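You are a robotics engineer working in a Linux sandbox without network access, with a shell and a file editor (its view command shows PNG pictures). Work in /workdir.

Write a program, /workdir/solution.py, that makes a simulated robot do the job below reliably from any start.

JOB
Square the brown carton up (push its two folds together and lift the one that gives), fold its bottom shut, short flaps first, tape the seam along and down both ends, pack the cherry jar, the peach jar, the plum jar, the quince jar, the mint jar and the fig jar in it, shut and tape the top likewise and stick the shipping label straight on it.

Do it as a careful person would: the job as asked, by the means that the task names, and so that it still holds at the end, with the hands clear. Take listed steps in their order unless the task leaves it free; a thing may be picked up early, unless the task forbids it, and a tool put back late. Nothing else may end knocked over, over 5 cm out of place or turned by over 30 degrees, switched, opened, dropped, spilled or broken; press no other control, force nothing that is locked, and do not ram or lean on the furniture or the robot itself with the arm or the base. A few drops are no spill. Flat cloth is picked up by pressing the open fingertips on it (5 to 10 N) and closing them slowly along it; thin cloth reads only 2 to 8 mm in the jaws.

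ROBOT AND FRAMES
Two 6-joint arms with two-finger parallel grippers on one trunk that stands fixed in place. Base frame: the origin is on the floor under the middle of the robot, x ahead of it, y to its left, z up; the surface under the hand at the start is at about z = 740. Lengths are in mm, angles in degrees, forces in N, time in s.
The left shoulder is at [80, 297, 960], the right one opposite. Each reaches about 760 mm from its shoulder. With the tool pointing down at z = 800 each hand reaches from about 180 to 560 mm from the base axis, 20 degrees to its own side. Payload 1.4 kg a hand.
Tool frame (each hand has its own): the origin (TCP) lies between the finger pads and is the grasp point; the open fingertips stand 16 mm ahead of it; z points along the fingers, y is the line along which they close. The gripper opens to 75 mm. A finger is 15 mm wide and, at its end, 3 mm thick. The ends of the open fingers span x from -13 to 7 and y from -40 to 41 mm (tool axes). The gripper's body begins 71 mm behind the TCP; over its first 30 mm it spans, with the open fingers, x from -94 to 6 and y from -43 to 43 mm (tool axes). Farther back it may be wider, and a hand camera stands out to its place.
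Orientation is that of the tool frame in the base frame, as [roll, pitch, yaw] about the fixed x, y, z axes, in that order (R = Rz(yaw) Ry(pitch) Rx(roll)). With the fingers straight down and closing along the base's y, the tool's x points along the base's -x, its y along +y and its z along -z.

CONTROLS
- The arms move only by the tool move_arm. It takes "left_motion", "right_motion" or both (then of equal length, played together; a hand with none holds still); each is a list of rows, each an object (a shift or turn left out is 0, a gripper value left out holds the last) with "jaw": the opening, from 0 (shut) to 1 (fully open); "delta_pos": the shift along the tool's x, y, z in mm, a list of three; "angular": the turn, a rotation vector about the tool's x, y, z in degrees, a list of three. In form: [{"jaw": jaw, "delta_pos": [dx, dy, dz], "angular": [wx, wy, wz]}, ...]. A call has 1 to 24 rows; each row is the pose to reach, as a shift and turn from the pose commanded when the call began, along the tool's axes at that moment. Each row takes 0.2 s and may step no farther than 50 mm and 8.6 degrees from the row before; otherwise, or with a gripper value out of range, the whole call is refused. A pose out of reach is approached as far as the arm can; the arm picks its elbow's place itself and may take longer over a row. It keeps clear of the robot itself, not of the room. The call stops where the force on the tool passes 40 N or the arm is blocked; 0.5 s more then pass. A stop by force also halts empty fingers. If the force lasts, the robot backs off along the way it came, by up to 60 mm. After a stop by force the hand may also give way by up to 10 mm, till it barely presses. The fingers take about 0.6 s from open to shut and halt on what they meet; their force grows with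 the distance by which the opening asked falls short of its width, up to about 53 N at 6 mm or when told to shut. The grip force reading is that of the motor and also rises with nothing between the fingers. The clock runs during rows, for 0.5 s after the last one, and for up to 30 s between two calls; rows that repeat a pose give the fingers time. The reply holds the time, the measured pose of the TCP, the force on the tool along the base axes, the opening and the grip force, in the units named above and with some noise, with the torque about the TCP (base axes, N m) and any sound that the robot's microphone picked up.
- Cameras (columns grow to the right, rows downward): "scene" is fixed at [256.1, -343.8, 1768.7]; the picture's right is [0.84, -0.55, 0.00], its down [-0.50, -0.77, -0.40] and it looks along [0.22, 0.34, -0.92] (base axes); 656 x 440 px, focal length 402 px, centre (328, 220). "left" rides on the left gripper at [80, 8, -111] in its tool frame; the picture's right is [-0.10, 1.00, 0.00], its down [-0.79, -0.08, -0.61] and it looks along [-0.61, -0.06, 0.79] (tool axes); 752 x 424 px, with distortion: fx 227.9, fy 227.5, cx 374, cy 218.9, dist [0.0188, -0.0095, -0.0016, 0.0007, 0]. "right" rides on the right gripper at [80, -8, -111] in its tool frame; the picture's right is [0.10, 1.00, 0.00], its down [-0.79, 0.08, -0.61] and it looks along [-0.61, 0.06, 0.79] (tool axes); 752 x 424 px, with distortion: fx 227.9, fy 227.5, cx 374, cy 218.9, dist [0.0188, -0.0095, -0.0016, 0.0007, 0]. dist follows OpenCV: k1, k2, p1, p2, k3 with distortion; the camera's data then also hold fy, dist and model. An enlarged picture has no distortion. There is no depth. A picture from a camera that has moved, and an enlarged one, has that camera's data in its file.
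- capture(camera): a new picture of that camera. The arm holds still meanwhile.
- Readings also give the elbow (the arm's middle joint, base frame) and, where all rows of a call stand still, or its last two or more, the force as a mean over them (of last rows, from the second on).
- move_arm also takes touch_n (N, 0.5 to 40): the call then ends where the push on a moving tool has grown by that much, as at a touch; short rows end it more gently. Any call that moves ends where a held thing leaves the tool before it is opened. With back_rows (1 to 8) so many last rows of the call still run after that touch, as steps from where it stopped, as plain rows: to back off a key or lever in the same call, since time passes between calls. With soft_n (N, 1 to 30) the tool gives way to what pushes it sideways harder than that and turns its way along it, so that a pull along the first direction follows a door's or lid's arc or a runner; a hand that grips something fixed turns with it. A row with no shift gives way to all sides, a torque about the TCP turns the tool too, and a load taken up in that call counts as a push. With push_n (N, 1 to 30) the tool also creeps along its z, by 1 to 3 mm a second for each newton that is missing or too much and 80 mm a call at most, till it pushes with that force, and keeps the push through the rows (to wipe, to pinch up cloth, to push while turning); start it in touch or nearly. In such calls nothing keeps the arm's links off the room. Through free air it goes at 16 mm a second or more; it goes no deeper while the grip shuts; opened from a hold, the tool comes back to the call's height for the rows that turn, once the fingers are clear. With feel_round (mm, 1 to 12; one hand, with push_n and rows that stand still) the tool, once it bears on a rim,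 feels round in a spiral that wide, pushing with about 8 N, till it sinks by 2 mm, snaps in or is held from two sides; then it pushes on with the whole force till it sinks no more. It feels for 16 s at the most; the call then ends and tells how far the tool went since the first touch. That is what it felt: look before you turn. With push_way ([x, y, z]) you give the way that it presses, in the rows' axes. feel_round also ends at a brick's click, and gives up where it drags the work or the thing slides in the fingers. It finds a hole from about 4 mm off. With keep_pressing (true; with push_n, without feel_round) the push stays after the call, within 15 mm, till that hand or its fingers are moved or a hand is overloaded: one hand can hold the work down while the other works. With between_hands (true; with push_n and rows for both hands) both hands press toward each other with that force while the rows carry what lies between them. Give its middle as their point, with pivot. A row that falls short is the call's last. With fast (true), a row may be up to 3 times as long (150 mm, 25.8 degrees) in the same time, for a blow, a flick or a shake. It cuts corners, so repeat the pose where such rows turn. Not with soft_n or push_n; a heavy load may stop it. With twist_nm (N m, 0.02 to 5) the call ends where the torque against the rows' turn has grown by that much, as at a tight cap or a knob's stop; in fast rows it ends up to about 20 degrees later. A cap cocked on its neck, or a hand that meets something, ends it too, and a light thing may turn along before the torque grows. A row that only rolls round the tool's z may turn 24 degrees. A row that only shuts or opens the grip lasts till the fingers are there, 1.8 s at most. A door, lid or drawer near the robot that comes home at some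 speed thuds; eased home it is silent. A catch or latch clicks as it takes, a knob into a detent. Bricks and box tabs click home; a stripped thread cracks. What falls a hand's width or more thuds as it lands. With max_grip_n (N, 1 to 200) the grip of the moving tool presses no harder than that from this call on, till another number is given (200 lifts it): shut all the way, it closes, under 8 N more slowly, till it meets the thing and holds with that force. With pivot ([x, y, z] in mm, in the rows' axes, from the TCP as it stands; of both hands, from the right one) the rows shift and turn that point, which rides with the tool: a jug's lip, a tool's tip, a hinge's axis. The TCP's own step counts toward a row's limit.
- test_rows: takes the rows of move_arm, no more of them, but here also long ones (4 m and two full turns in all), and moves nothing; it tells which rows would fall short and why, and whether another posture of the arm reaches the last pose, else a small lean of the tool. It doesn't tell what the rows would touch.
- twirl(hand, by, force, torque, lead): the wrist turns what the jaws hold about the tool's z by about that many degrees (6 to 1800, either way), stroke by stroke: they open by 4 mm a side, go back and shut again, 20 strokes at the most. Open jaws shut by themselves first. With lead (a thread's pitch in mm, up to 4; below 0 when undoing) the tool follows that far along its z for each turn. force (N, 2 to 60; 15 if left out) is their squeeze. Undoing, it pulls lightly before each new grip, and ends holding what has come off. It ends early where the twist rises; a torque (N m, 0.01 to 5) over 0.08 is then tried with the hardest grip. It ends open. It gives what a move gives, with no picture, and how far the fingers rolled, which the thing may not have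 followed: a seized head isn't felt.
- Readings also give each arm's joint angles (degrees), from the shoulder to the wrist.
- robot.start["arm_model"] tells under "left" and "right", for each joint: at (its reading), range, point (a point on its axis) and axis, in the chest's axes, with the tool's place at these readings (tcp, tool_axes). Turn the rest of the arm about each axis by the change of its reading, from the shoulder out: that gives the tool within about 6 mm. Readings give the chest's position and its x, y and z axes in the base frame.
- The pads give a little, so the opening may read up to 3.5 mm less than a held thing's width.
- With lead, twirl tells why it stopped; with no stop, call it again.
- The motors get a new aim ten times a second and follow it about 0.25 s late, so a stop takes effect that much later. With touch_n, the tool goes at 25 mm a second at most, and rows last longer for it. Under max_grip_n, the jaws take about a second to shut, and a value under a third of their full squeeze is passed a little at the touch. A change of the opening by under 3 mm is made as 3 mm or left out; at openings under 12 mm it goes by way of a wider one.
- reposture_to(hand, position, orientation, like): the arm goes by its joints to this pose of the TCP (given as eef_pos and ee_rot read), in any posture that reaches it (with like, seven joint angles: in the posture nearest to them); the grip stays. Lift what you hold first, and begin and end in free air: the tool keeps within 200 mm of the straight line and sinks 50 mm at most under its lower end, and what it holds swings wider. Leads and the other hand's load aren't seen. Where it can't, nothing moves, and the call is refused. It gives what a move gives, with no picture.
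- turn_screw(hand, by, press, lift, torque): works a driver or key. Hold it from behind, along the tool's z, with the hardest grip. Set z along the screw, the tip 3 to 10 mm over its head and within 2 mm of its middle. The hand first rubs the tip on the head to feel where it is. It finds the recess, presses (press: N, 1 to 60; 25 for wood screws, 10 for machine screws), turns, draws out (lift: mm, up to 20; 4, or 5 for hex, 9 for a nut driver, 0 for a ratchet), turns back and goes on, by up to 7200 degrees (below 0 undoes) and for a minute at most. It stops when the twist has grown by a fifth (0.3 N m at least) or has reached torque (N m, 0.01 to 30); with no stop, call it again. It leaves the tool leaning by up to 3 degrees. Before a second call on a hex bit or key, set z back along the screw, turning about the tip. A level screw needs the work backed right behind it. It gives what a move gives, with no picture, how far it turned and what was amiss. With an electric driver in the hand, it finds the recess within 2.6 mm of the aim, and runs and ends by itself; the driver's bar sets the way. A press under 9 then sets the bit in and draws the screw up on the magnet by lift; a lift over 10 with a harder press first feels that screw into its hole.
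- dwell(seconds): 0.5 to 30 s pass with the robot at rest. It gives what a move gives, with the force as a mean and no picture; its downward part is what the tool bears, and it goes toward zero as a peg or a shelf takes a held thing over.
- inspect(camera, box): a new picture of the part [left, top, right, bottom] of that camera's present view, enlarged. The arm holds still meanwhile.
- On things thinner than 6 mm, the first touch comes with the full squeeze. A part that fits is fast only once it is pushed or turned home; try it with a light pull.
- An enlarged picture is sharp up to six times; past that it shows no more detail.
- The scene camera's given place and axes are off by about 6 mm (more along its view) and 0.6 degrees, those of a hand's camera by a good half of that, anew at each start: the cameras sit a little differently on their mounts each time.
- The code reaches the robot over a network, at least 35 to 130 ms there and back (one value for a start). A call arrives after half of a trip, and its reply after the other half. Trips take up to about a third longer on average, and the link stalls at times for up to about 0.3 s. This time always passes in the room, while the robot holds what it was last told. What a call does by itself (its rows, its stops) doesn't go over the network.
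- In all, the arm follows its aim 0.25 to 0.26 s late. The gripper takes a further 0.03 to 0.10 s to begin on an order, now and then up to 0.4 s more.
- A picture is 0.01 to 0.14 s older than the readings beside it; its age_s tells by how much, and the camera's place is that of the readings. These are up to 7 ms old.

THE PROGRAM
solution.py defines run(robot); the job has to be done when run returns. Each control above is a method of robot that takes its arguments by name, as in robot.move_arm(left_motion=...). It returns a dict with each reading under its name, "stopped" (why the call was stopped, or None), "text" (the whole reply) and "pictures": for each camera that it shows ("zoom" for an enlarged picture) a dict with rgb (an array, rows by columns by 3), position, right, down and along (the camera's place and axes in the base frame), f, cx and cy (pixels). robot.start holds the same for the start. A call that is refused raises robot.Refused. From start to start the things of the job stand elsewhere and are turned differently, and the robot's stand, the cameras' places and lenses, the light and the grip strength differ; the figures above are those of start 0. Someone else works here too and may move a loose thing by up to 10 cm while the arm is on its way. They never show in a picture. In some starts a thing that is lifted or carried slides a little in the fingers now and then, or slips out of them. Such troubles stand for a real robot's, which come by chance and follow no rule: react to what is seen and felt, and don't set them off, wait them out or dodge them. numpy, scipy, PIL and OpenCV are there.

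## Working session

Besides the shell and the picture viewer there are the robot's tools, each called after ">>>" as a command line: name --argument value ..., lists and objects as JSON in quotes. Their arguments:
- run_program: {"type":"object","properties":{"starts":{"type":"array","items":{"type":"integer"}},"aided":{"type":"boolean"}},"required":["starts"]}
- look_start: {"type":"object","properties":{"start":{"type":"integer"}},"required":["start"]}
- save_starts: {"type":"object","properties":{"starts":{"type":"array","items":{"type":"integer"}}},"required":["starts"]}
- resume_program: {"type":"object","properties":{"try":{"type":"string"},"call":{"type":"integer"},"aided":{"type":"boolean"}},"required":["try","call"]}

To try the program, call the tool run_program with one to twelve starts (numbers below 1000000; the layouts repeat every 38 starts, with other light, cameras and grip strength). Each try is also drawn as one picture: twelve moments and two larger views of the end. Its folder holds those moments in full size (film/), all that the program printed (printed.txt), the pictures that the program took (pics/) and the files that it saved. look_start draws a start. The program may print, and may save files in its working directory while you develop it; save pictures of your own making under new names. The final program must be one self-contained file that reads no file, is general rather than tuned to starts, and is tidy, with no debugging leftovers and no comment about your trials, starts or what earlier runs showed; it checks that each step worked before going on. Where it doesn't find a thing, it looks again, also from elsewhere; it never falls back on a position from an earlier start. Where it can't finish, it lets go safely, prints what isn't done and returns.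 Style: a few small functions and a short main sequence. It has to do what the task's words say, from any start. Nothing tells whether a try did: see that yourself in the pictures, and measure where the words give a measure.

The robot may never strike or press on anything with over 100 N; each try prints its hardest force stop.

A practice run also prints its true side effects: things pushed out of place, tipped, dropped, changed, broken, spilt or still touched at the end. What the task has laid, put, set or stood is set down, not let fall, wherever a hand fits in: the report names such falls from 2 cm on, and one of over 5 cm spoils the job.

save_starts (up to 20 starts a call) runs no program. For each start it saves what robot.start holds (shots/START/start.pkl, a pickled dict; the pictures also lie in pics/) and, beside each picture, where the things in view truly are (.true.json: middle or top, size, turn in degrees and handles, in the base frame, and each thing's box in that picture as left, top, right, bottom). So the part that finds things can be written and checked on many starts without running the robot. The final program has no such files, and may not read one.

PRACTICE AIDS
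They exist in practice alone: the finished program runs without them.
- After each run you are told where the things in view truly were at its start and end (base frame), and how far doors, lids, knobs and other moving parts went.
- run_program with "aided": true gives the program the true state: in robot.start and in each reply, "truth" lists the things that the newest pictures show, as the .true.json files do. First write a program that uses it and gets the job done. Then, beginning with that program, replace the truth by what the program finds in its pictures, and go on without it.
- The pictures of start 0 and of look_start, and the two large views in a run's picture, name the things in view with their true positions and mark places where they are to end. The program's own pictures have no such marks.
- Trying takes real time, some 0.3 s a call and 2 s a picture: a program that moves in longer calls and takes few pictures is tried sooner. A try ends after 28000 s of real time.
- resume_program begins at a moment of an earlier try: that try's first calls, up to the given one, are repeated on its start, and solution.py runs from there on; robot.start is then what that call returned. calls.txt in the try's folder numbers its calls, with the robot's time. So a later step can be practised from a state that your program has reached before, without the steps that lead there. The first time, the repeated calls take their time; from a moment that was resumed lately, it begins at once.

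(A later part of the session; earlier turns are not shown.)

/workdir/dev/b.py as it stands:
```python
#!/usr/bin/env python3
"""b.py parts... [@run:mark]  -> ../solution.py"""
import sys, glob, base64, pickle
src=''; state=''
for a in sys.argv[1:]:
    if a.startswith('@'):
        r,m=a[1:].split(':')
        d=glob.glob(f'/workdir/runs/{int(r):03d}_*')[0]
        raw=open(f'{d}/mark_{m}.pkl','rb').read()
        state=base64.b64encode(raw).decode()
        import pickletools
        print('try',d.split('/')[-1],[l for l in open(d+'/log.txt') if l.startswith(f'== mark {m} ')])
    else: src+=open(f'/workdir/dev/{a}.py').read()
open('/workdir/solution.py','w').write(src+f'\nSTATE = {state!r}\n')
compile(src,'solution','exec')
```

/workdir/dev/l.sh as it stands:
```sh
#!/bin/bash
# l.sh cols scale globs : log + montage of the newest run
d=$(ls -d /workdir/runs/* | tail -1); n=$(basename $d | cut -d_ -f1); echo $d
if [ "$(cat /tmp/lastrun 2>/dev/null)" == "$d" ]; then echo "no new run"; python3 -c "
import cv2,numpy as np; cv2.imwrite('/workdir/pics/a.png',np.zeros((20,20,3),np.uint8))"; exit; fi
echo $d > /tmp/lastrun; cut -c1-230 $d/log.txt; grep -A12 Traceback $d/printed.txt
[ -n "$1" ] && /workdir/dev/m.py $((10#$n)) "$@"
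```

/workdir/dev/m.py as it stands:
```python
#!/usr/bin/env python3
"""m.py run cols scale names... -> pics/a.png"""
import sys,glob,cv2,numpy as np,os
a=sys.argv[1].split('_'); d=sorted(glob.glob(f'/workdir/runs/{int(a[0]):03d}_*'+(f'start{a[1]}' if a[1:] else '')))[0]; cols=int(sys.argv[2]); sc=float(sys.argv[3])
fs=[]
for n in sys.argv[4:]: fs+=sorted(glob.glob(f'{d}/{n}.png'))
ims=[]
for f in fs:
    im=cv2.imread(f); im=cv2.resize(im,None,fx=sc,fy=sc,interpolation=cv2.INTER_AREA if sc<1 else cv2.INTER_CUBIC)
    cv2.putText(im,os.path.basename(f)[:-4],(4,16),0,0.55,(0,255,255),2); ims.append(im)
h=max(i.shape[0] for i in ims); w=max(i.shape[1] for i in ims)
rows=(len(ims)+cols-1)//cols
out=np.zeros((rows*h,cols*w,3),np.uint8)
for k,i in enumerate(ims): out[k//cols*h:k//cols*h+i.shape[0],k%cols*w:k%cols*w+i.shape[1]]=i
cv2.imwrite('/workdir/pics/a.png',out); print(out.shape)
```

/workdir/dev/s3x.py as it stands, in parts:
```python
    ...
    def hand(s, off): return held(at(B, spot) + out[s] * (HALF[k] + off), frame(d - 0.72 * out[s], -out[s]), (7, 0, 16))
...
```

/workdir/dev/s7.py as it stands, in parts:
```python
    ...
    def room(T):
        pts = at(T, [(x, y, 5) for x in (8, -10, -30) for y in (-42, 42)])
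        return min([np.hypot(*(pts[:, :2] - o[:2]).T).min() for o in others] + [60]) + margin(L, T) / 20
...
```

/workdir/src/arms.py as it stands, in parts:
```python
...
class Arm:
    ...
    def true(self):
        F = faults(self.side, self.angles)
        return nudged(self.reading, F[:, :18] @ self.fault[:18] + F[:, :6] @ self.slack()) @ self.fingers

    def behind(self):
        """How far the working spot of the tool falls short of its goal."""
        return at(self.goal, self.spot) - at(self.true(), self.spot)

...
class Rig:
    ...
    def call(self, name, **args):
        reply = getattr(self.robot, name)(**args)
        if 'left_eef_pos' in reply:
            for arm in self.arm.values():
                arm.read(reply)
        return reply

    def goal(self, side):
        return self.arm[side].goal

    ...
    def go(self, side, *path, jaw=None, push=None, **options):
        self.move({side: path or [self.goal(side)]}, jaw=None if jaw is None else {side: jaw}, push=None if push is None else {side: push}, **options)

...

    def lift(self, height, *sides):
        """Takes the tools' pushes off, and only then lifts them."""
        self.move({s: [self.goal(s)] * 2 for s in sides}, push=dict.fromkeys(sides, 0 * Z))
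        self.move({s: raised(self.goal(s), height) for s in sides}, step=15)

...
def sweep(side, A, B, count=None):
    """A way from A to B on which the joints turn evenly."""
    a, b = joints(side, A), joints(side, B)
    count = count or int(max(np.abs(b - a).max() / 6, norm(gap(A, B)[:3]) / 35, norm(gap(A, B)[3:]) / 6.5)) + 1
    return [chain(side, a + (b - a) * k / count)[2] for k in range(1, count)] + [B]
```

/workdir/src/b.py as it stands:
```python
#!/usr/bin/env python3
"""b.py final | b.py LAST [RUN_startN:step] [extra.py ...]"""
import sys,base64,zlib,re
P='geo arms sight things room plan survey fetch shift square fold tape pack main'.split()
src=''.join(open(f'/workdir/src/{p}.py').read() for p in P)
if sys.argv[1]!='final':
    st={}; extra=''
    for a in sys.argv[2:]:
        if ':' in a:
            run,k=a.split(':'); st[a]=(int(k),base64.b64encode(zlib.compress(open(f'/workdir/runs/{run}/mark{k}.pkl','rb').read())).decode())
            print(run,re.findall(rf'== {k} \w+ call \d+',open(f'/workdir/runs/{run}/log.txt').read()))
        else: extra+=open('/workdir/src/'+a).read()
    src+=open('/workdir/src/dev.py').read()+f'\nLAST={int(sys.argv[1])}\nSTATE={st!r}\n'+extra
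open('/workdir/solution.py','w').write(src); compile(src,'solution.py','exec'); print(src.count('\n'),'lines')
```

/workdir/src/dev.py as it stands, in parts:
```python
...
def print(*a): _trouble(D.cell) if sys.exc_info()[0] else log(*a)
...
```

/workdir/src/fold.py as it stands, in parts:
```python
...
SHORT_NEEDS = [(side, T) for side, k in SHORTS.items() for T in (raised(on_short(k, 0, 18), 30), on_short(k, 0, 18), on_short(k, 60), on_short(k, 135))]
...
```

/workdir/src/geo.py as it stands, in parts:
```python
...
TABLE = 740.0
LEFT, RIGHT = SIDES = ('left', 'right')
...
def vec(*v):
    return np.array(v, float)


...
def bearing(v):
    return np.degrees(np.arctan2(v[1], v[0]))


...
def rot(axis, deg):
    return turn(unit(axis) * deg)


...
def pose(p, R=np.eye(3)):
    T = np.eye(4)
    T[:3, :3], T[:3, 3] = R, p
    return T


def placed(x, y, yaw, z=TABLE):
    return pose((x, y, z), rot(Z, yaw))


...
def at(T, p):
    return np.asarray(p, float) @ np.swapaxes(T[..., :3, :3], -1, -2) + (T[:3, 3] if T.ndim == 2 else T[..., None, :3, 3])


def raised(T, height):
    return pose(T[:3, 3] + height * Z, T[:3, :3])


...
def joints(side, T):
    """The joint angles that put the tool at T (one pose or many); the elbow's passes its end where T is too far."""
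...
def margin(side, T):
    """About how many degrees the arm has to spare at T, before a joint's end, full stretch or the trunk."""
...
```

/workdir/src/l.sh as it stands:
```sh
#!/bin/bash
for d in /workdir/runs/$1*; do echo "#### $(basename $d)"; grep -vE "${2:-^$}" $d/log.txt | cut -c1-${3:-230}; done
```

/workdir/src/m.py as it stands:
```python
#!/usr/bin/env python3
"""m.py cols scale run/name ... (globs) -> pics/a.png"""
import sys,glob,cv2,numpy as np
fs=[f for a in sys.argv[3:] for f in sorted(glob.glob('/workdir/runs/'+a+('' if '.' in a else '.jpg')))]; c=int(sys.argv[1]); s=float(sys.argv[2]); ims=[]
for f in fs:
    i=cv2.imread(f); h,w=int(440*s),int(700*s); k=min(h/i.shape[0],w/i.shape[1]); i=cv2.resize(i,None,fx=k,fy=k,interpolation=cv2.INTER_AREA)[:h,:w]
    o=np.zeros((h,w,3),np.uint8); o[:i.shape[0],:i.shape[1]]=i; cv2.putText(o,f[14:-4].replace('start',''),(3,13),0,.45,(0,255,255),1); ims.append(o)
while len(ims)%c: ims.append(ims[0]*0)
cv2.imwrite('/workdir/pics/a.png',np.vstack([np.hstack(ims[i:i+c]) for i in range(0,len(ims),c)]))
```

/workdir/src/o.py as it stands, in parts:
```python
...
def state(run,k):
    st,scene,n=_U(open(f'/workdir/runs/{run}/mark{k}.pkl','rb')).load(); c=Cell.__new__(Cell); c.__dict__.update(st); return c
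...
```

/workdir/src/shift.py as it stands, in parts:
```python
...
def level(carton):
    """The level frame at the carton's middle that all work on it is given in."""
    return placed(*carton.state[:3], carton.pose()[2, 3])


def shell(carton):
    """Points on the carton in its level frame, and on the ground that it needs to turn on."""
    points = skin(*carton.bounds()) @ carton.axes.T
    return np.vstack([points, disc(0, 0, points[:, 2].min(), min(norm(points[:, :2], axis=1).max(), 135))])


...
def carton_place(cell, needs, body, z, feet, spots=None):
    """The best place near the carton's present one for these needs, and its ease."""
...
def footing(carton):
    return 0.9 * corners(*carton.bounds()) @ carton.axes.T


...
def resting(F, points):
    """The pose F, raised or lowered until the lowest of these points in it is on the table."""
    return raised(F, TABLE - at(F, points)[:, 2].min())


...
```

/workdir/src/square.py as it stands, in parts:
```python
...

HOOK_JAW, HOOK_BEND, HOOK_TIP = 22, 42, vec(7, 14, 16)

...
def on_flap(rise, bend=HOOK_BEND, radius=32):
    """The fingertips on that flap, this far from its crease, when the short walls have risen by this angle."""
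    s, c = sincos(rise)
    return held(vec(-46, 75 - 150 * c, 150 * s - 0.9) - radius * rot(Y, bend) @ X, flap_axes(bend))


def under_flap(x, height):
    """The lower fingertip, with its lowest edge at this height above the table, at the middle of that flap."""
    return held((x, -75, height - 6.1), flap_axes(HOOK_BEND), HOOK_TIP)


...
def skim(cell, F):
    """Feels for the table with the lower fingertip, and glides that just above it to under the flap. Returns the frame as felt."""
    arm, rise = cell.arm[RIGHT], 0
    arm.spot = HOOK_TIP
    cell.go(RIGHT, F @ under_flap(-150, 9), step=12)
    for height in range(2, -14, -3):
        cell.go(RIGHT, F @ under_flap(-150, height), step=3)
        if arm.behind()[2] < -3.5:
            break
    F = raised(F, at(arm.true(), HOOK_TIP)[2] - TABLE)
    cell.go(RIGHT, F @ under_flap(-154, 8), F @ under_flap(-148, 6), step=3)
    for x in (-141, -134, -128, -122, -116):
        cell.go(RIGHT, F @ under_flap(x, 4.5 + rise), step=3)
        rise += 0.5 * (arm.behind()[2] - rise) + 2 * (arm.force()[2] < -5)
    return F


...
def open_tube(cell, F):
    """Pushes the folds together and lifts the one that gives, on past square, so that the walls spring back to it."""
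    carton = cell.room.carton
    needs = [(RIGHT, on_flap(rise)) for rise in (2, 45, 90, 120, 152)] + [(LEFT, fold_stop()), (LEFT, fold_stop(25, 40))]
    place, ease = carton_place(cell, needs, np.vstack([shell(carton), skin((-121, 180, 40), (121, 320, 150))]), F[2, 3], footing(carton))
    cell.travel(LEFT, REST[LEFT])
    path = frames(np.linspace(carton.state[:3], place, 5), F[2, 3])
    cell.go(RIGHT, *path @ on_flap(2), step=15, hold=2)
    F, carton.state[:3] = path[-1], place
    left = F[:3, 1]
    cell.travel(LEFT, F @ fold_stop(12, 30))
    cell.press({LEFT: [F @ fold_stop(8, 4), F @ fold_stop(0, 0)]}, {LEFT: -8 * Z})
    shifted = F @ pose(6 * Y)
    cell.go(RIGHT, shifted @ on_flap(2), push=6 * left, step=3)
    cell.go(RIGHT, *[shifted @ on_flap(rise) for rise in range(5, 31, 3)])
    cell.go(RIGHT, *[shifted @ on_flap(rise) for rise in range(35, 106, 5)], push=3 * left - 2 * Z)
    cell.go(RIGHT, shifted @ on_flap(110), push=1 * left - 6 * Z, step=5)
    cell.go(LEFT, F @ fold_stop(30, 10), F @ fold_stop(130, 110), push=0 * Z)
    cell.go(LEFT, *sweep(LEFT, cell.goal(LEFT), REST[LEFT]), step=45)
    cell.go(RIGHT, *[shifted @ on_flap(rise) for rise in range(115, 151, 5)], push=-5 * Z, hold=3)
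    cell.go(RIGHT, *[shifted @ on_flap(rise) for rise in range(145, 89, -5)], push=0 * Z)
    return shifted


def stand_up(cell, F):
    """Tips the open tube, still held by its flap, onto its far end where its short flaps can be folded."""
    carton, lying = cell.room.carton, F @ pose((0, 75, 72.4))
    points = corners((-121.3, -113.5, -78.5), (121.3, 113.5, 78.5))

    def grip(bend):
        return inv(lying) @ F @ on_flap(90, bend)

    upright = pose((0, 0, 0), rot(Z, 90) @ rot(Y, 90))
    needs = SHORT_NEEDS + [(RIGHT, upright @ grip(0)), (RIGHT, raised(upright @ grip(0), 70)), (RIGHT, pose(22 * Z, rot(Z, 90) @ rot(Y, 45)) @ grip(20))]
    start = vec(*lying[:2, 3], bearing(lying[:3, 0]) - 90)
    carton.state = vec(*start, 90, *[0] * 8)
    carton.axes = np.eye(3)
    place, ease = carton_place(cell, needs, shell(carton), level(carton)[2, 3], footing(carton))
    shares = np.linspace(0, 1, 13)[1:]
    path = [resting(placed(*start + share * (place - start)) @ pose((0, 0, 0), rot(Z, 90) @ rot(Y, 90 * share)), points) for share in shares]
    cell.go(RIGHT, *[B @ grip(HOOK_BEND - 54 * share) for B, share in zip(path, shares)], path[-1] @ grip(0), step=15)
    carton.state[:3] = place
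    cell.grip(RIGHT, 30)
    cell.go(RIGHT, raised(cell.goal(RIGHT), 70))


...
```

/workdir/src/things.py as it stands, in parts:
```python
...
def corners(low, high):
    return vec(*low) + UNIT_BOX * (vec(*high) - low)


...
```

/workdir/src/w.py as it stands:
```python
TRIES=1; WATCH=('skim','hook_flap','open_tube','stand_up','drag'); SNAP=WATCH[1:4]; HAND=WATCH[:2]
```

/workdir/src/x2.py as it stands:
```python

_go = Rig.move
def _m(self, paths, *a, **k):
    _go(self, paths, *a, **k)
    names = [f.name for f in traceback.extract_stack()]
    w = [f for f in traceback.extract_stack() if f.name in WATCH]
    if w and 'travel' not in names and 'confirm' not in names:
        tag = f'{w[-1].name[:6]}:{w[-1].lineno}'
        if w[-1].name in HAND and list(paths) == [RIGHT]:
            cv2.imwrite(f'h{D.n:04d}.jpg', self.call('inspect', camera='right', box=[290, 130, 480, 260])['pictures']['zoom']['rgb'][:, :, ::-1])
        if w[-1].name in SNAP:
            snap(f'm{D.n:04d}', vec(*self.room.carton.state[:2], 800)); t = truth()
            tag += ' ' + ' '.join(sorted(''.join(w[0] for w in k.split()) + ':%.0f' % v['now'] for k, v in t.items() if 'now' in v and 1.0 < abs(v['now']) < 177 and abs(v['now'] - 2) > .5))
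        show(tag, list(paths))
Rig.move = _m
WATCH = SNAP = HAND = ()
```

View /workdir/pics/a.png

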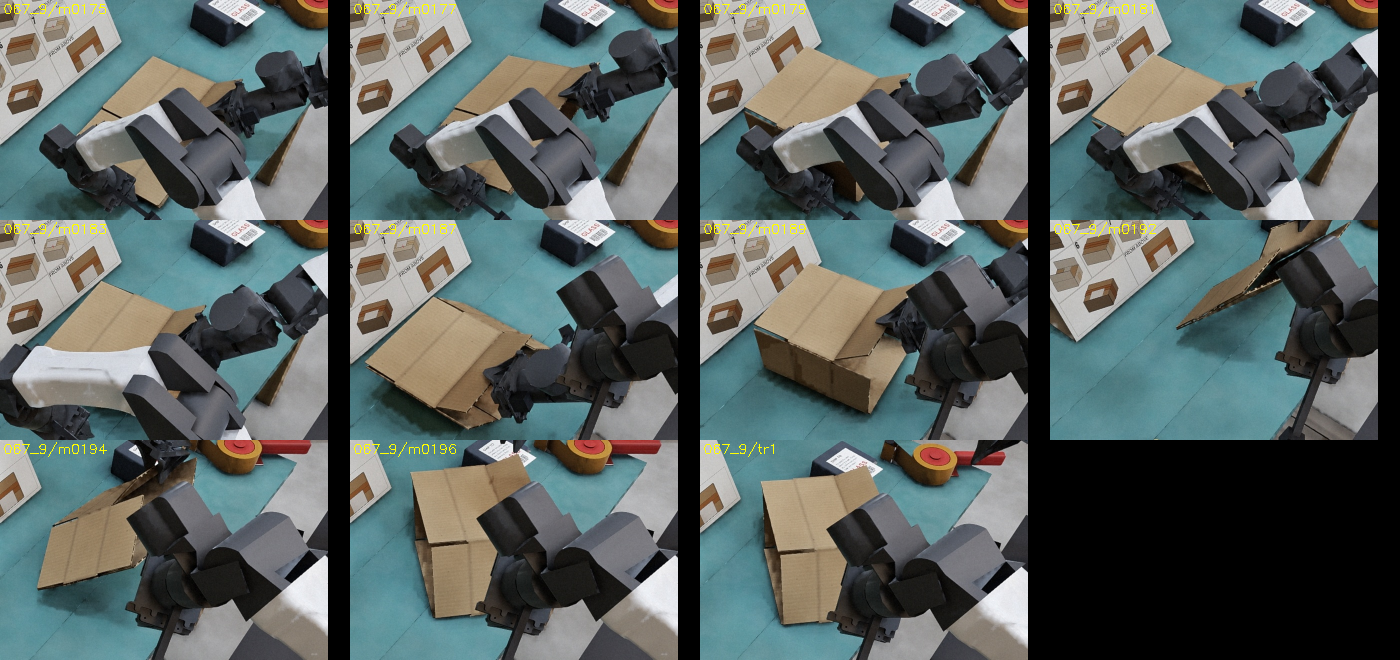

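```bash
cd /workdir/src; grep -v '^ *>>' ../runs/016*/log.txt | cut -c1-150 | tail -22;  grep -v '^ *>>' ../runs/025*/log.txt | cut -c1-150 | head -14
```

```text
       bw:178 fbf:-0 ftf:-0 lbf:0 ltf:0 lw:2 rbf:-0 [('bro', [441.0, 122.0, 768.0], -90.0, 14)]
[13 17s] 85 | l [440 237 753] off [1 -1 -0] r[-2 -0 1] P[0 -3 -7] w0.0 | r [434 -22 895] off [-0 0 2] r[-0 0 -0] P[1 4 -4] w0.0
       bbf:-0 bw:100 lbf:0 ltf:0 lw:80 rbf:-0 rtf:-0 rw:80 [('bro', [441.0, 117.0, 750.0], -90.0, 3)]
[15 19s] 25 | l [441 237 754] off [2 -1 0] r[-1 -1 1] P[0 -1 -4] w0.0 | r [440 -159 862] off [6 2 2] r[0 -1 1] P[-2 -3 2] w0.0
       bw:156 fbf:0 ftf:-0 lbf:0 ltf:0 lw:24 rw:24 [('bro', [440.0, 118.0, 742.0], -90.0, 0)]
[18 22s] V | l [440 237 754] off [2 -1 0] r[-1 -1 1] P[0 -1 -4] w0.0 | r [435 -115 823] off [0 2 -1] r[-0 0 0] P[2 1 -2] w45.4
[19 26s] 90 | l [442 239 752] off [3 2 -1] r[-0 -1 0] P[0 -3 -1] w0.0 | r [436 24 916] off [1 7 7] r[2 -0 -0] P[1 2 -5] w45.4
       bbf:-0 bw:88 lbf:0 ltf:0 lw:92 rbf:-0 rw:92 [('bro', [440.0, 117.0, 743.0], -91.0, 1)]
[21 29s] 90 | l [440 125 758] off [2 4 -1] r[2 -1 0] P[1 -4 -2] w0.0 | r [444 -94 917] off [9 4 7] r[2 -2 0] P[-1 1 -2] w45.4
       bbf:0 bw:88 lbf:0 ltf:0 lw:92 rbf:-0 rw:92 [('bro', [443.0, 4.0, 745.0], -89.0, 2)]
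== mark d0 call 22
[23 30s] press | l [441 125 757] off [3 3 -1] r[2 -1 0] P[1 -3 -1] w0.0 | r [441 -74 912] off [6 14 10] r[4 -1 0] P[-0 -2 -14] w44.8
       bbf:0 bw:80 lbf:0 ltf:0 lw:100 rbf:-0 rw:100 [('bro', [443.0, 4.0, 745.0], -89.0, 2)]
       bbf:0 btf:0 bw:81 fbf:0 rbf:-0 rtf:-0 rw:99 [('bro', [443.0, 4.0, 742.0], -89.0, 0)]
[27 39s] 150 | l [435 281 975] off [-3 2 1] r[-1 0 -0] P[-0 -1 -1] w0.0 | r [426 7 869] off [0 0 0] r[0 0 0] P[0 0 -0] w45.1
       bbf:0 btf:0 bw:45 fbf:0 rbf:-0 rtf:-0 rw:135 [('bro', [440.0, -14.0, 742.0], -87.0, 0)]
== mark d60 call 28
[29 44s] 100 | l [435 281 975] off [-3 2 1] r[-1 0 -0] P[-0 -1 -1] w0.0 | r [431 -62 888] off [-4 7 -14] r[2 2 1] P[-3 -9 13] w45.6
       bbf:0 btf:0 bw:63 fbf:0 rbf:-0 rtf:-0 rw:117 [('bro', [441.0, -26.0, 742.0], -87.0, 0)]
       bbf:0 btf:0 bw:91 lw:89 rbf:-0 rtf:-0 rw:89 [('bro', [440.0, -27.0, 742.0], -87.0, 0)]
       box [440.2 -27.9 818.6] x [ -6. 100.   1.] z [100.   6.  -0.]
== mark square call 32
       bbf:0 btf:0 bw:91 lw:89 rbf:-0 rtf:-0 rw:89 [('bro', [440.0, -27.0, 742.0], -87.0, 0)]
       box [440.2 -27.9 818.6] x [ -6. 100.   1.] z [100.   6.  -0.]
sync right [-0.7 -0.5 -0.5 -0.1  0.1 -0. ]
   !! margin right [ 40.3 -19.2 175.3 -51.1  78.8 -74.6]
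[36 55s] | l [436 281 975] off [-3 2 1] r[-1 0 -0] P[-0 -1 -1] w0.0 | r [317 -103 902] off [-3 -1 -10] r[-2 2 0] P[-1 -2 6] w75.0
[38 58s] pinch | l [436 281 975] off [-3 2 1] r[-1 0 -0] P[-0 -1 -1] w0.0 | r [364 -53 927] off [6 0 14] r[-0 -4 -0] P[0 0 -3] w2.8
       bbf:-13 btf:0 bw:92 fbf:0 lbf:-0 rbf:-0 rw:88 [('bro', [431.0, -25.0, 751.0], -88.0, 7)]
[40 61s] half | l [436 281 975] off [-3 2 1] r[-1 0 -0] P[-0 -1 -1] w0.0 | r [416 -47 1003] off [0 -3 -1] r[0 0 -1] P[-1 1 -1] w2.5
       bbf:-3 btf:0 bw:92 fbf:0 lbf:-0 rbf:-0 rw:88 [('bro', [336.0, -22.0, 840.0], -87.0, 55)]
[42 64s] up | l [436 281 975] off [-3 2 1] r[-1 0 -0] P[-0 -1 -1] w0.0 | r [469 -33 951] off [1 3 1] r[0 0 -1] P[-2 -2 1] w2.5
       bbf:-1 btf:-0 bw:92 fbf:0 lbf:-0 rbf:-0 rw:88 [('bro', [312.0, -12.0, 862.0], -87.0, 90)]
       box [388.8 -11.8 861.5] x [ -3. 100.  -1.] z [   0.   -1. -100.]
[45 71s] | l [436 281 974] off [-3 2 1] r[-1 0 -0] P[-0 -1 -1] w0.0 | r [345 -80 951] off [1 5 1] r[0 -0 1] P[3 -1 -3] w2.5
       bbf:-1 btf:-0 bw:92 fbf:0 lbf:-0 rbf:-0 rw:88 [('bro', [425.0, 56.0, 861.0], 160.0, 90)]
```

```bash
cd /workdir/src; ./e <<'E'
sub('square.py','''    cell.go(RIGHT, *[shifted @ on_flap(rise) for rise in range(115, 151, 5)], push=-5 * Z, hold=3)
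    cell.go(RIGHT, *[shifted @ on_flap(rise) for rise in range(145, 89, -5)], push=0 * Z)
''','''    cell.go(RIGHT, *[shifted @ on_flap(rise) for rise in range(115, 141, 5)], push=-7 * Z)
    cell.call('dwell', seconds=8)
    cell.go(RIGHT, *[shifted @ on_flap(rise) for rise in range(135, 89, -5)], push=0 * Z)
''')
sub('square.py',"(2, 45, 90, 120, 152)","(2, 45, 90, 120, 140)")
fn('square.py','stand_up','''def stand_up(cell, F):
    """Lifts the open tube by its flap, and stands it on its far end where its short flaps can be folded."""
    carton, points = cell.room.carton, corners((-121.3, -113.5, -78.5), (121.3, 113.5, 78.5))
    grip = pose((0, -75, -72.4)) @ on_flap(90, FLAP_SET)

    def hanging(place, tilt, height=18):
        return raised(resting(placed(*place) @ pose((0, 0, 0), rot(Z, 90) @ rot(Y, tilt)), points), height) @ grip

    first = F @ on_flap(90) @ inv(grip)
    carton.state, carton.axes = vec(*first[:2, 3], bearing(F[:3, 0]) - 90, 90, 0, 0, -FLAP_SET, *[0] * 5), np.eye(3)
    z = level(carton)[2, 3]
    needs = [(RIGHT, raised(hanging((0, 0, 0), tilt, height), -z)) for tilt, height in ((90, 0), (90, 70), (60, 18))]
    place, _ = carton_place(cell, SHORT_NEEDS + needs, shell(carton), z, footing(carton))
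    ways = np.linspace((*carton.state[:3], HOOK_BEND - FLAP_SET), (*place, 90), 13)
    cell.go(RIGHT, *[hanging(way[:3], way[3]) for way in ways], step=15)
    cell.go(RIGHT, hanging(place, 90, 0), step=5, hold=2)
    carton.state[:3] = place
    cell.grip(RIGHT, 30)
    cell.go(RIGHT, cell.goal(RIGHT) @ pose((0, 0, -40)), raised(cell.goal(RIGHT) @ pose((0, 0, -40)), 35))
''')
sub('square.py',"HOOK_JAW, HOOK_BEND, HOOK_TIP = 22, 42, vec(7, 14, 16)","HOOK_JAW, HOOK_BEND, FLAP_SET, HOOK_TIP = 22, 42, 20, vec(7, 14, 16)")
open('w.py','w').write("TRIES=1; WATCH=('open_tube','stand_up','fold','leave_flaps','face_flaps','carry','hug'); SNAP=WATCH[1:2]\n")
E
./b.py 5 062_start9:3 x2.py w.py
```

```text
062_start9 ['== 3 square_up call 106']
1878 lines
```

>>> resume_program --try "062_start9" --call 106 --aided true

```text
start 9: the program ran to its end; ended at 327 s after 52 calls; force stops 0; side effects: none; picture: runs/068_start9/film.png
truly, at the start (base frame, mm): brown carton middle [508.0, 115.0, 742.0], turned -87.0 degrees; cherry jar middle [434.0, 298.0, 770.0], turned 159.0 degrees; brown carton inside top [468.0, 113.0, 818.0], turned -87.0 degrees; peach jar middle [330.0, 244.0, 770.0], turned -130.0 degrees; plum jar middle [525.0, 525.0, 770.0], turned -178.0 degrees; quince jar middle [695.0, 195.0, 770.0], turned 15.0 degrees; mint jar middle [350.0, 395.0, 770.0], turned -92.0 degrees; fig jar middle [594.0, 511.0, 770.0], turned -88.0 degrees; shipping label middle [552.0, -402.0, 815.0], turned -97.0 degrees; brown carton back bottom flap middle [433.0, -39.0, 751.0], turned to 0.0 degrees (shut 90.0, open 0.0); brown carton right bottom flap middle [439.0, -74.0, 744.0], turned to -0.0 degrees (shut 90.0, open 0.0); brown carton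 front bottom flap middle [424.0, 110.0, 742.0], turned to 0.0 degrees (shut 90.0, open 0.0); brown carton left bottom flap middle [426.0, 146.0, 748.0], turned to 0.0 degrees (shut 90.0, open 0.0); brown carton back wall middle [516.0, -35.0, 751.0], turned to 178.0 degrees (shut 90.0, open 0.0); brown carton left wall middle [506.0, 150.0, 748.0], turned to 2.0 degrees (shut 90.0, open 0.0); brown carton back top flap middle [600.0, -30.0, 751.0], turned to 0.0 degrees (shut 90.0, open 0.0)
truly, at the end (base frame, mm): brown carton middle [399.0, 103.0, 861.0], turned -124.0 degrees; cherry jar middle [425.0, 338.0, 770.0], turned -133.0 degrees; brown carton inside top [462.0, 60.0, 901.0], turned -124.0 degrees; peach jar middle [470.0, 398.0, 770.0], turned -29.0 degrees; plum jar middle [350.0, 504.0, 770.0], turned 100.0 degrees; quince jar middle [407.0, 552.0, 770.0], turned 137.0 degrees; mint jar middle [350.0, 395.0, 770.0], turned -92.0 degrees; fig jar middle [457.0, 472.0, 770.0], turned -39.0 degrees; shipping label middle [552.0, -402.0, 815.0], turned -97.0 degrees; brown carton back bottom flap middle [501.0, -27.0, 943.0], turned to -18.9 degrees (shut 90.0, open 0.0); brown carton right bottom flap middle [381.0, -50.0, 941.0], turned to -0.0 degrees (shut 90.0, open 0.0); brown carton back wall middle [491.0, -20.0, 861.0], turned to 109.6 degrees (shut 90.0, open 0.0); brown carton right wall middle [382.0, -51.0, 861.0], turned to 70.4 degrees (shut 90.0, open 0.0); brown carton front bottom flap middle [399.0, 103.0, 945.0], turned to 0.1 degrees (shut 90.0, open 0.0); brown carton left bottom flap middle [508.0, 133.0, 941.0], turned to 1.2 degrees (shut 90.0, open 0.0); brown carton back top flap middle [491.0, -20.0, 778.0], turned to 0.4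 degrees (shut 90.0, open 0.0)
truly, parts that move: brown carton back bottom flap turns from 90 (shut) to 0 (open) degrees: 0 at the start, -41.3 to 0 on the way, -18.9 at the end; brown carton right bottom flap turns from 90 (shut) to 0 (open) degrees: -0 at the start, -0.1 to -0 on the way, -0 at the end; brown carton front bottom flap turns from 90 (shut) to 0 (open) degrees: 0 at the start, -0.2 to 0.1 on the way, 0.1 at the end; brown carton left bottom flap turns from 90 (shut) to 0 (open) degrees: 0 at the start, 0 to 1.3 on the way, 1.2 at the end; brown carton back wall turns from 90 (shut) to 0 (open) degrees: 178 at the start, 45 to 178 on the way, 109.6 at the end; brown carton left wall turns from 90 (shut) to 0 (open) degrees: 2 at the start, 2 to 135 on the way, 58.9 at the end; brown carton back top flap turns from 90 (shut) to 0 (open) degrees: 0 at the start, -10.8 to 0.4 on the way, 0.4 at the end; brown carton left top flap turns from 90 (shut) to 0 (open) degrees: 0 at the start, -1.2 to 0 on the way, -1.2 at the end
```

```bash
cd /workdir/src; ./l.sh 068
```

```text
#### 068_start9
== 3 square_up call 106 t 0
 at [512 44 3] ease 18
 [135] open_t:1383 | r [442 -110 786] off [4 7 8] P[2 0 -2] w2.4
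 [137] open_t:1387 | l [447 155 750] off [2 -1 1] P[-0 -3 -4] w0.0
 [138] open_t:1387 | l [445 157 745] off [0 0 -4] P[0 -1 -6] w0.0
 [139] open_t:1389 | r [442 -95 790] off [5 15 13] P[4 2 -6] w2.4
 [140] open_t:1390 | r [437 -88 845] off [-0 3 0] P[-6 1 4] w2.4
 [141] open_t:1391 | r [449 65 932] off [12 -13 15] P[0 7 -9] w2.8
 [142] open_t:1392 | r [446 80 919] off [9 -11 6] P[-4 3 -8] w2.8
 [143] open_t:1393 | l [448 290 856] off [3 4 -2] P[-2 2 2] w0.0
 [144] open_t:1394 | l [279 231 1068] off [-1 2 -0] P[1 0 -2] w0.0
 [145] open_t:1395 | r [450 129 879] off [12 -26 11] P[2 8 -15] w2.8
 [147] open_t:1397 | r [448 40 934] off [10 1 12] P[-2 1 -2] w2.4
 [150] stand_:1415 bbf:-25 btf:-8 bw:121 lbf:1 rw:59 | r [487 -31 971] off [31 24 12] P[1 -1 -4] w2.4
 [152] stand_:1416 bbf:-28 btf:-11 bw:125 lbf:1 rw:55 | r [481 -26 966] off [24 30 25] P[-1 -3 -12] w2.4
 [154] stand_:1418 bbf:-19 bw:113 lbf:1 rw:67 | r [477 -42 946] off [21 14 6] P[-0 0 -2] w29.7
 [156] stand_:1419 bbf:-19 bw:110 lbf:1 rw:70 | r [502 -60 997] off [40 14 -14] P[0 -1 1] w29.7
TROUBLE 1 the right hand has no free way travel:899 < rest:904 < see_carton:1011 < square_up:1424
 [156] | l [278 233 1067] off [-1 4 -1] P[0 -0 -1] w0.0 | r [502 -60 997] off [40 14 -14] P[0 -1 1] w29.7
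 [157] tr1 est [375 -20 -112 90 0 0 -20 0] true [445 39 861] az -133 up -1.00 bbf:-19 btf:0 bw:110 fbf:0 lbf:1 rbf:-0 rw:70
FAILED Trouble('square_up') attempt:1750
 [157] | l [278 233 1067] off [-1 4 -1] P[0 -0 -1] w0.0 | r [502 -60 997] off [40 14 -14] P[0 -1 1] w29.7
 [158] fail est [375 -20 -112 90 0 0 -20 0] true [445 39 861] az -133 up -1.00 bbf:-19 btf:0 bw:110 fbf:0 lbf:1 rbf:-0 rw:70
```

```bash
cd /workdir/src; ./e <<'E'
sub('arms.py','''    def lift(self, height, *sides):''','''    def touch_down(self, side, T, heights):
        """Lowers the tool through these heights over T until something bears it. Returns how far above T that is."""
        for height in heights:
            self.go(side, raised(T, height), step=3)
            if self.arm[side].behind()[2] < -3.5:
                break
        return height - self.arm[side].behind()[2]

    def lift(self, height, *sides):''')
sub('square.py','''    for height in range(2, -14, -3):
        cell.go(RIGHT, F @ under_flap(-150, height), step=3)
        if arm.behind()[2] < -3.5:
            break
    F = raised(F, at(arm.true(), HOOK_TIP)[2] - TABLE)
''','''    F = raised(F, cell.touch_down(RIGHT, F @ under_flap(-150, 0), range(2, -14, -3)))
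''')
fn('square.py','stand_up','''def stand_up(cell, F):
    """Lifts the open tube by its flap, and stands it on its far end with that flap toward the right hand."""
    carton, points = cell.room.carton, corners((-121.3, -113.5, -78.5), (121.3, 113.5, 78.5))
    grip = pose((0, -75, -72.4)) @ on_flap(90, FLAP_SET, 38)

    def hanging(place, tilt, height=20):
        return raised(resting(placed(*place) @ pose((0, 0, 0), rot(Z, -90) @ rot(Y, tilt)), points), height) @ grip

    first = F @ on_flap(90) @ inv(grip)
    carton.state, carton.axes = vec(*first[:2, 3], bearing(F[:3, 0]) + 90, 90, -FLAP_SET, *[0] * 7), np.eye(3)
    z = level(carton)[2, 3]
    needs = [(RIGHT, raised(hanging((0, 0, yaw), tilt, height), -z)) for yaw, tilt, height in ((0, 90, 0), (0, 90, 70), (40, 70, 20))]
    place, _ = carton_place(cell, SHORT_NEEDS + needs, shell(carton), z, footing(carton))
    ways = np.linspace((*carton.state[:3], HOOK_BEND - FLAP_SET), (*place, 90), 19)
    cell.go(RIGHT, *[hanging(way[:3], way[3]) for way in ways], step=15)
    cell.touch_down(RIGHT, hanging(place, 90, 0), range(10, -16, -4))
    carton.state[:3] = place
    cell.grip(RIGHT, 30)
    cell.go(RIGHT, cell.goal(RIGHT) @ pose((0, 0, -40)), raised(cell.goal(RIGHT) @ pose((0, 0, -40)), 35))
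''')
E
cat o.py; cat > t.py <<'E'
from o import *
cell=state('068_start9',3)
c=cell.room.carton
F=placed(505,-30,3,749)
import types
def go(side,*path,**k):
    p=np.array(path); print('go',margin(side,p).round(), joints(side,p[-1]).round(), p[-1][:3,3].round()); cell.arm[side].goal=p[-1]
cell.go=go; cell.touch_down=lambda s,T,h: go(s,T); cell.grip=lambda *a:0
b=cell.best_place
def bp(*a,**k):
    r=b(*a,**k); print(r); return r
cell.best_place=bp
stand_up(cell,F)
E
python3 t.py
```

```text
"""offline: from o import *; cell = state('060_start0', 3)"""
import pickle, io, glob, json, time, types
_P='geo arms sight things room plan survey fetch shift square fold tape pack main'.split()
exec(compile(''.join(open(f'/workdir/src/{p}.py').read() for p in _P),'sol','exec'))
np.set_printoptions(precision=1, suppress=True, linewidth=220)
class _U(pickle.Unpickler):
    def persistent_load(self, n): return globals()[n]
def state(run,k):
    st,scene,n=_U(open(f'/workdir/runs/{run}/mark{k}.pkl','rb')).load(); c=Cell.__new__(Cell); c.__dict__.update(st); return c
def views_of(run,k=1):
    c=state(run,k); out=[]
    first={s:json.load(open(f'/workdir/runs/{run}/pics/000_{s}.json')) for s in SIDES}; c0=state(run,0)
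    for f in sorted(glob.glob(f'/workdir/runs/{run}/pics/*.json'))[3:]:
        side=f[f.rindex('_')+1:-5]
        if side not in SIDES: continue
        p=json.load(open(f)); p['rgb']=cv2.imread(f[:-4]+'png')[:,:,::-1]; p={a:np.array(b) if isinstance(b,list) else b for a,b in p.items()}
        cam=lambda p: pose(p['position'],frame(vec(*p['along']),vec(*p['right'])))
        a=c.arm[side]; a.reading=a.told=cam(p)@inv(inv(c0.arm[side].reading)@cam(first[side])); a.angles=joints(side,a.reading); a.width=0
        o=c.arm[OTHER[side]]; o.reading=o.told=REST[o.side]; o.angles=joints(o.side,o.reading)
        v=View(a,o,p); v.name=f[f.rindex('/')+1:-5]; out.append(v)
    return c,out
def mont(ims,cols,sc=1):
    ims=[cv2.resize(i,None,fx=sc,fy=sc,interpolation=cv2.INTER_AREA) for i in ims]
    while len(ims)%cols: ims.append(ims[0]*0)
    cv2.imwrite('/workdir/pics/a.png',np.vstack([np.hstack(ims[i:i+cols]) for i in range(0,len(ims),cols)]))
def bgr(v): return np.clip(v.rgb[:,:,::-1]*np.where(v.clear,1,.6)[...,None],0,255).astype(np.uint8)
def ortho(v,c,z,r=45,k=1.2):
    n=int(2*r*k); g=grid(np.linspace(r,-r,n),np.linspace(r,-r,n))+c[:2]; u,d=v.project(np.column_stack([g,np.full(len(g),z)]))
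    return cv2.remap(bgr(v),u.reshape(n,n,2).astype('f4'),None,cv2.INTER_LINEAR)
(array([ 435. , -120. ,  -82.5]), np.float64(-8.224285270687886))
go [ 47.  42.  33.  24.  14.   2.  -9. -11. -11. -10. -11.  -1.   4.   9.  13.  16.  18.   8.  -8.] [ 40.   2. 104.  69. 119. 126.] [ 340. -126.  977.]
go [-8.] [ 40.   3. 108.  65. 119. 126.] [ 340. -126.  957.]
go [-12. -12.] [ 44.   3.  92.  83. 119. 130.] [ 326. -113. 1027.]
```

```bash
cd /workdir/src; cat > t.py <<'E'
from o import *
points=corners((-121.3, -113.5, -78.5), (121.3, 113.5, 78.5))
grip = pose((0, -75, -72.4)) @ on_flap(90, FLAP_SET, 38)
def hanging(place, tilt, height=20):
    return raised(resting(placed(*place) @ pose((0, 0, 0), rot(Z, -90) @ rot(Y, tilt)), points), height) @ grip
for x in (360,400,440,480):
  print('x',x)
  for yaw in (90,60,30,0,-30,-60,-75):
    print('  yaw',yaw,[[int(margin(RIGHT,hanging((x,y,yaw),t))) for t in (22,40,55,70,90)] for y in (-150,-75,0,60)])
E
python3 t.py
```

```text
x 360
  yaw 90 [[32, 41, 23, 4, -27], [36, 44, 25, 4, -22], [36, 43, 23, -3, -24], [36, 35, 14, -14, -33]]
  yaw 60 [[33, 38, 28, 17, 1], [33, 35, 26, 18, 5], [33, 29, 22, 15, 4], [26, 19, 11, 3, -8]]
  yaw 30 [[18, 22, 23, 24, 24], [3, 13, 19, 23, 30], [-22, -1, 10, 20, 33], [-26, -15, -7, 15, 33]]
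  yaw 0 [[-22, -2, 11, 23, 30], [-39, -20, 3, 21, 30], [-40, -29, -11, 16, 30], [-59, -35, -19, 9, 30]]
  yaw -30 [[-48, -30, -5, 15, 30], [-49, -41, -16, 10, 30], [-57, -40, -32, 3, 30], [-85, -48, -31, -6, 30]]
  yaw -60 [[-54, -48, -21, 1, 25], [-54, -48, -35, -5, 8], [-64, -47, -41, -14, -2], [-89, -54, -39, -32, -8]]
  yaw -75 [[-56, -51, -27, -6, -2], [-56, -50, -45, -12, -16], [-60, -49, -43, -23, -25], [-82, -52, -41, -35, -29]]
x 400
  yaw 90 [[35, 43, 21, -2, -26], [44, 44, 22, -7, -26], [47, 40, 19, -13, -35], [47, 30, 0, -22, -44]]
  yaw 60 [[33, 41, 27, 13, -11], [33, 37, 25, 13, -12], [33, 29, 18, 6, -11], [24, 13, -5, -11, -18]]
  yaw 30 [[24, 24, 23, 22, 20], [7, 14, 18, 21, 26], [-16, -7, 7, 17, 28], [-29, -20, -12, 4, 23]]
  yaw 0 [[-29, -3, 11, 23, 35], [-35, -25, 1, 20, 35], [-44, -25, -17, 14, 35], [-68, -41, -21, 5, 35]]
  yaw -30 [[-46, -36, -7, 16, 30], [-47, -38, -23, 10, 30], [-71, -41, -29, 1, 30], [-98, -58, -31, -12, 30]]
  yaw -60 [[-53, -45, -26, 1, 30], [-55, -46, -39, -5, 15], [-81, -47, -38, -17, 4], [-105, -67, -38, -29, -1]]
  yaw -75 [[-54, -48, -35, -5, 5], [-55, -48, -42, -14, -8], [-78, -48, -41, -33, -18], [-100, -66, -40, -33, -23]]
x 440
  yaw 90 [[40, 43, 18, -15, -33], [47, 43, 18, -14, -38], [47, 34, 6, -22, -47], [47, 24, -12, -31, -58]]
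  yaw 60 [[43, 42, 25, 6, -15], [43, 36, 22, 3, -17], [36, 23, 7, -11, -22], [21, 2, -12, -20, -28]]
  yaw 30 [[28, 25, 22, 19, 15], [9, 13, 15, 17, 20], [-16, -11, -7, 6, 18], [-33, -25, -18, -11, 9]]
  yaw 0 [[-28, -7, 9, 22, 37], [-32, -21, -4, 18, 41], [-51, -32, -16, 10, 41], [-79, -48, -28, -8, 35]]
  yaw -30 [[-43, -33, -12, 15, 35], [-56, -35, -25, 8, 35], [-86, -49, -26, -2, 35], [-113, -71, -39, -15, 35]]
  yaw -60 [[-52, -43, -35, 1, 35], [-73, -44, -36, -8, 21], [-99, -61, -36, -27, 10], [-124, -83, -46, -26, 3]]
  yaw -75 [[-56, -46, -40, -7, 10], [-74, -46, -40, -18, -2], [-97, -62, -39, -32, -12], [-119, -82, -49, -31, -18]]
x 480
  yaw 90 [[45, 42, 13, -19, -46], [47, 37, 7, -24, -51], [47, 28, -11, -32, -64], [44, 16, -20, -42, -78]]
  yaw 60 [[47, 39, 21, -9, -27], [46, 30, 11, -13, -29], [32, 15, -10, -21, -34], [16, -10, -20, -29, -40]]
  yaw 30 [[30, 24, 18, 12, 5], [9, 7, 5, 4, 6], [-20, -17, -14, -11, -6], [-38, -31, -26, -19, -11]]
  yaw 0 [[-24, -14, 3, 18, 35], [-38, -23, -11, 13, 36], [-62, -40, -23, -6, 33], [-91, -57, -36, -15, 27]]
  yaw -30 [[-48, -30, -21, 12, 46], [-72, -42, -22, 5, 45], [-102, -62, -34, -12, 42], [-130, -86, -47, -18, 36]]
  yaw -60 [[-72, -41, -32, -1, 38], [-93, -54, -33, -14, 25], [-119, -77, -42, -24, 15], [-143, -99, -58, -26, 8]]
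  yaw -75 [[-76, -44, -37, -11, 15], [-95, -57, -37, -29, 2], [-118, -79, -45, -29, -7], [-140, -99, -62, -32, -13]]
```

```bash
cd /workdir/src; ./e <<'E'
fn('square.py','stand_up','''def stand_up(cell, F):
    """Lifts the open tube by its flap, and stands it on its far end with that flap toward the right hand."""
    carton, points = cell.room.carton, corners((-121.3, -113.5, -78.5), (121.3, 113.5, 78.5))
    grip = pose((0, -75, -72.4)) @ on_flap(90, FLAP_SET, 38)
    upright = pose((0, 0, 0), rot(Z, -90) @ rot(Y, 90)) @ grip
    carton.state, carton.axes = vec(*F[:2, 3], -45, 90, -FLAP_SET, *[0] * 7), np.eye(3)
    needs, z = [(RIGHT, upright), (RIGHT, raised(upright, 70))], level(carton)[2, 3]
    plans = [carton_place(cell, needs + more, shell(carton), z, footing(carton)) for more in (SHORT_NEEDS, [])]
    carton.state[:3] = plans[plans[0][1] < 7][0]
    T = level(carton) @ upright
    way = sweep(RIGHT, raised(cell.goal(RIGHT), 80), raised(T, 20))
    cell.go(RIGHT, *[raised(resting(P @ inv(grip), points), 20) @ grip for P in [cell.goal(RIGHT)] + way], step=18)
    cell.touch_down(RIGHT, T, range(10, -16, -4))
    cell.grip(RIGHT, 30)
    cell.go(RIGHT, T @ pose((0, 0, -40)), raised(T @ pose((0, 0, -40)), 35))
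''')
E
cat > t.py <<'E'
from o import *
for run,F in (('068_start9',placed(505,-30,3,749)),('062_start0',placed(450,0,20,749)),('062_start26',placed(420,-20,-20,749)),('062_start20',placed(400,0,0,749))):
    cell=state(run,3); cell.arm[RIGHT].goal=F@on_flap(90)
    def go(side,*path,**k):
        p=np.array(path); print('go',margin(side,p).round(), joints(side,p[-1]).round(), p[-1][:3,3].round()); cell.arm[side].goal=p[-1]
    cell.go=go; cell.touch_down=lambda s,T,h: go(s,T); cell.grip=lambda *a:0
    b=cell.best_place
    def bp(*a,**k):
        r=b(*a,**k); print(r); return r
    cell.best_place=bp
    stand_up(cell,F)
E
sed -i 's/plans\[plans\[0\]\[1\] < 7\]\[0\]/next((place for place, ease in plans if ease > 7), plans[-1][0])/' square.py; python3 t.py
```

```text
(array([ 435. , -120. ,  -82.5]), np.float64(-8.224285270687886))
(array([510., -40., -45.]), np.float64(28.44487259961086))
go [47. 47. 45. 43. 41. 39. 37. 36. 35. 34. 34. 33. 33. 34. 34. 35. 36. 37. 37. 38. 38. 39. 39. 40.] [ 28.  13.  93.  48. 105.  73.] [ 439. -103.  977.]
go [44.] [ 28.  14.  97.  44. 105.  73.] [ 439. -103.  957.]
go [37. 29.] [ 30.  10.  86.  59. 106.  75.] [ 419. -101. 1027.]
(array([ 435. , -120. ,  -82.5]), np.float64(-8.224285270687886))
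(array([450.,   0., -45.]), np.float64(26.0436905891762))
go [47. 53. 54. 52. 50. 48. 46. 43. 43. 43. 42. 41. 40. 39. 38. 38. 37. 37. 37. 37. 36. 35. 34. 33. 32. 34. 34.] [ 39.   8.  99.  51. 110.  84.] [379. -63. 977.]
go [34.] [ 39.   8. 103.  46. 110.  84.] [379. -63. 957.]
go [32. 26.] [ 41.   6.  91.  62. 111.  86.] [ 359.  -61. 1027.]
(array([ 390. , -160. ,  -82.5]), np.float64(-8.155179230828551))
(array([420., -20., -45.]), np.float64(26.471172758617314))
go [35. 34. 32. 31. 30. 30. 29. 29. 28. 27. 27. 27. 27. 28. 29. 30. 31. 33. 33. 32. 31.] [ 39.   0. 108.  50. 110.  84.] [349. -83. 977.]
go [28.] [ 39.   1. 112.  46. 110.  84.] [349. -83. 957.]
go [31. 25.] [ 42.  -2.  98.  63. 111.  87.] [ 329.  -81. 1027.]
(array([285. ,  20. , -52.5]), np.float64(-8.16507391861083))
(array([390.,   0., -45.]), np.float64(23.286613901274364))
go [41. 38. 37. 39. 40. 41. 41. 40. 38. 36. 34. 33. 32. 32. 31. 31. 31. 32. 32. 33. 33. 32. 31. 27.] [ 46.  -1. 108.  53. 112.  91.] [319. -63. 977.]
go [24.] [ 46.  -0. 113.  48. 112.  91.] [319. -63. 957.]
go [24. 22.] [ 49.  -3.  99.  66. 113.  94.] [ 299.  -61. 1027.]
```

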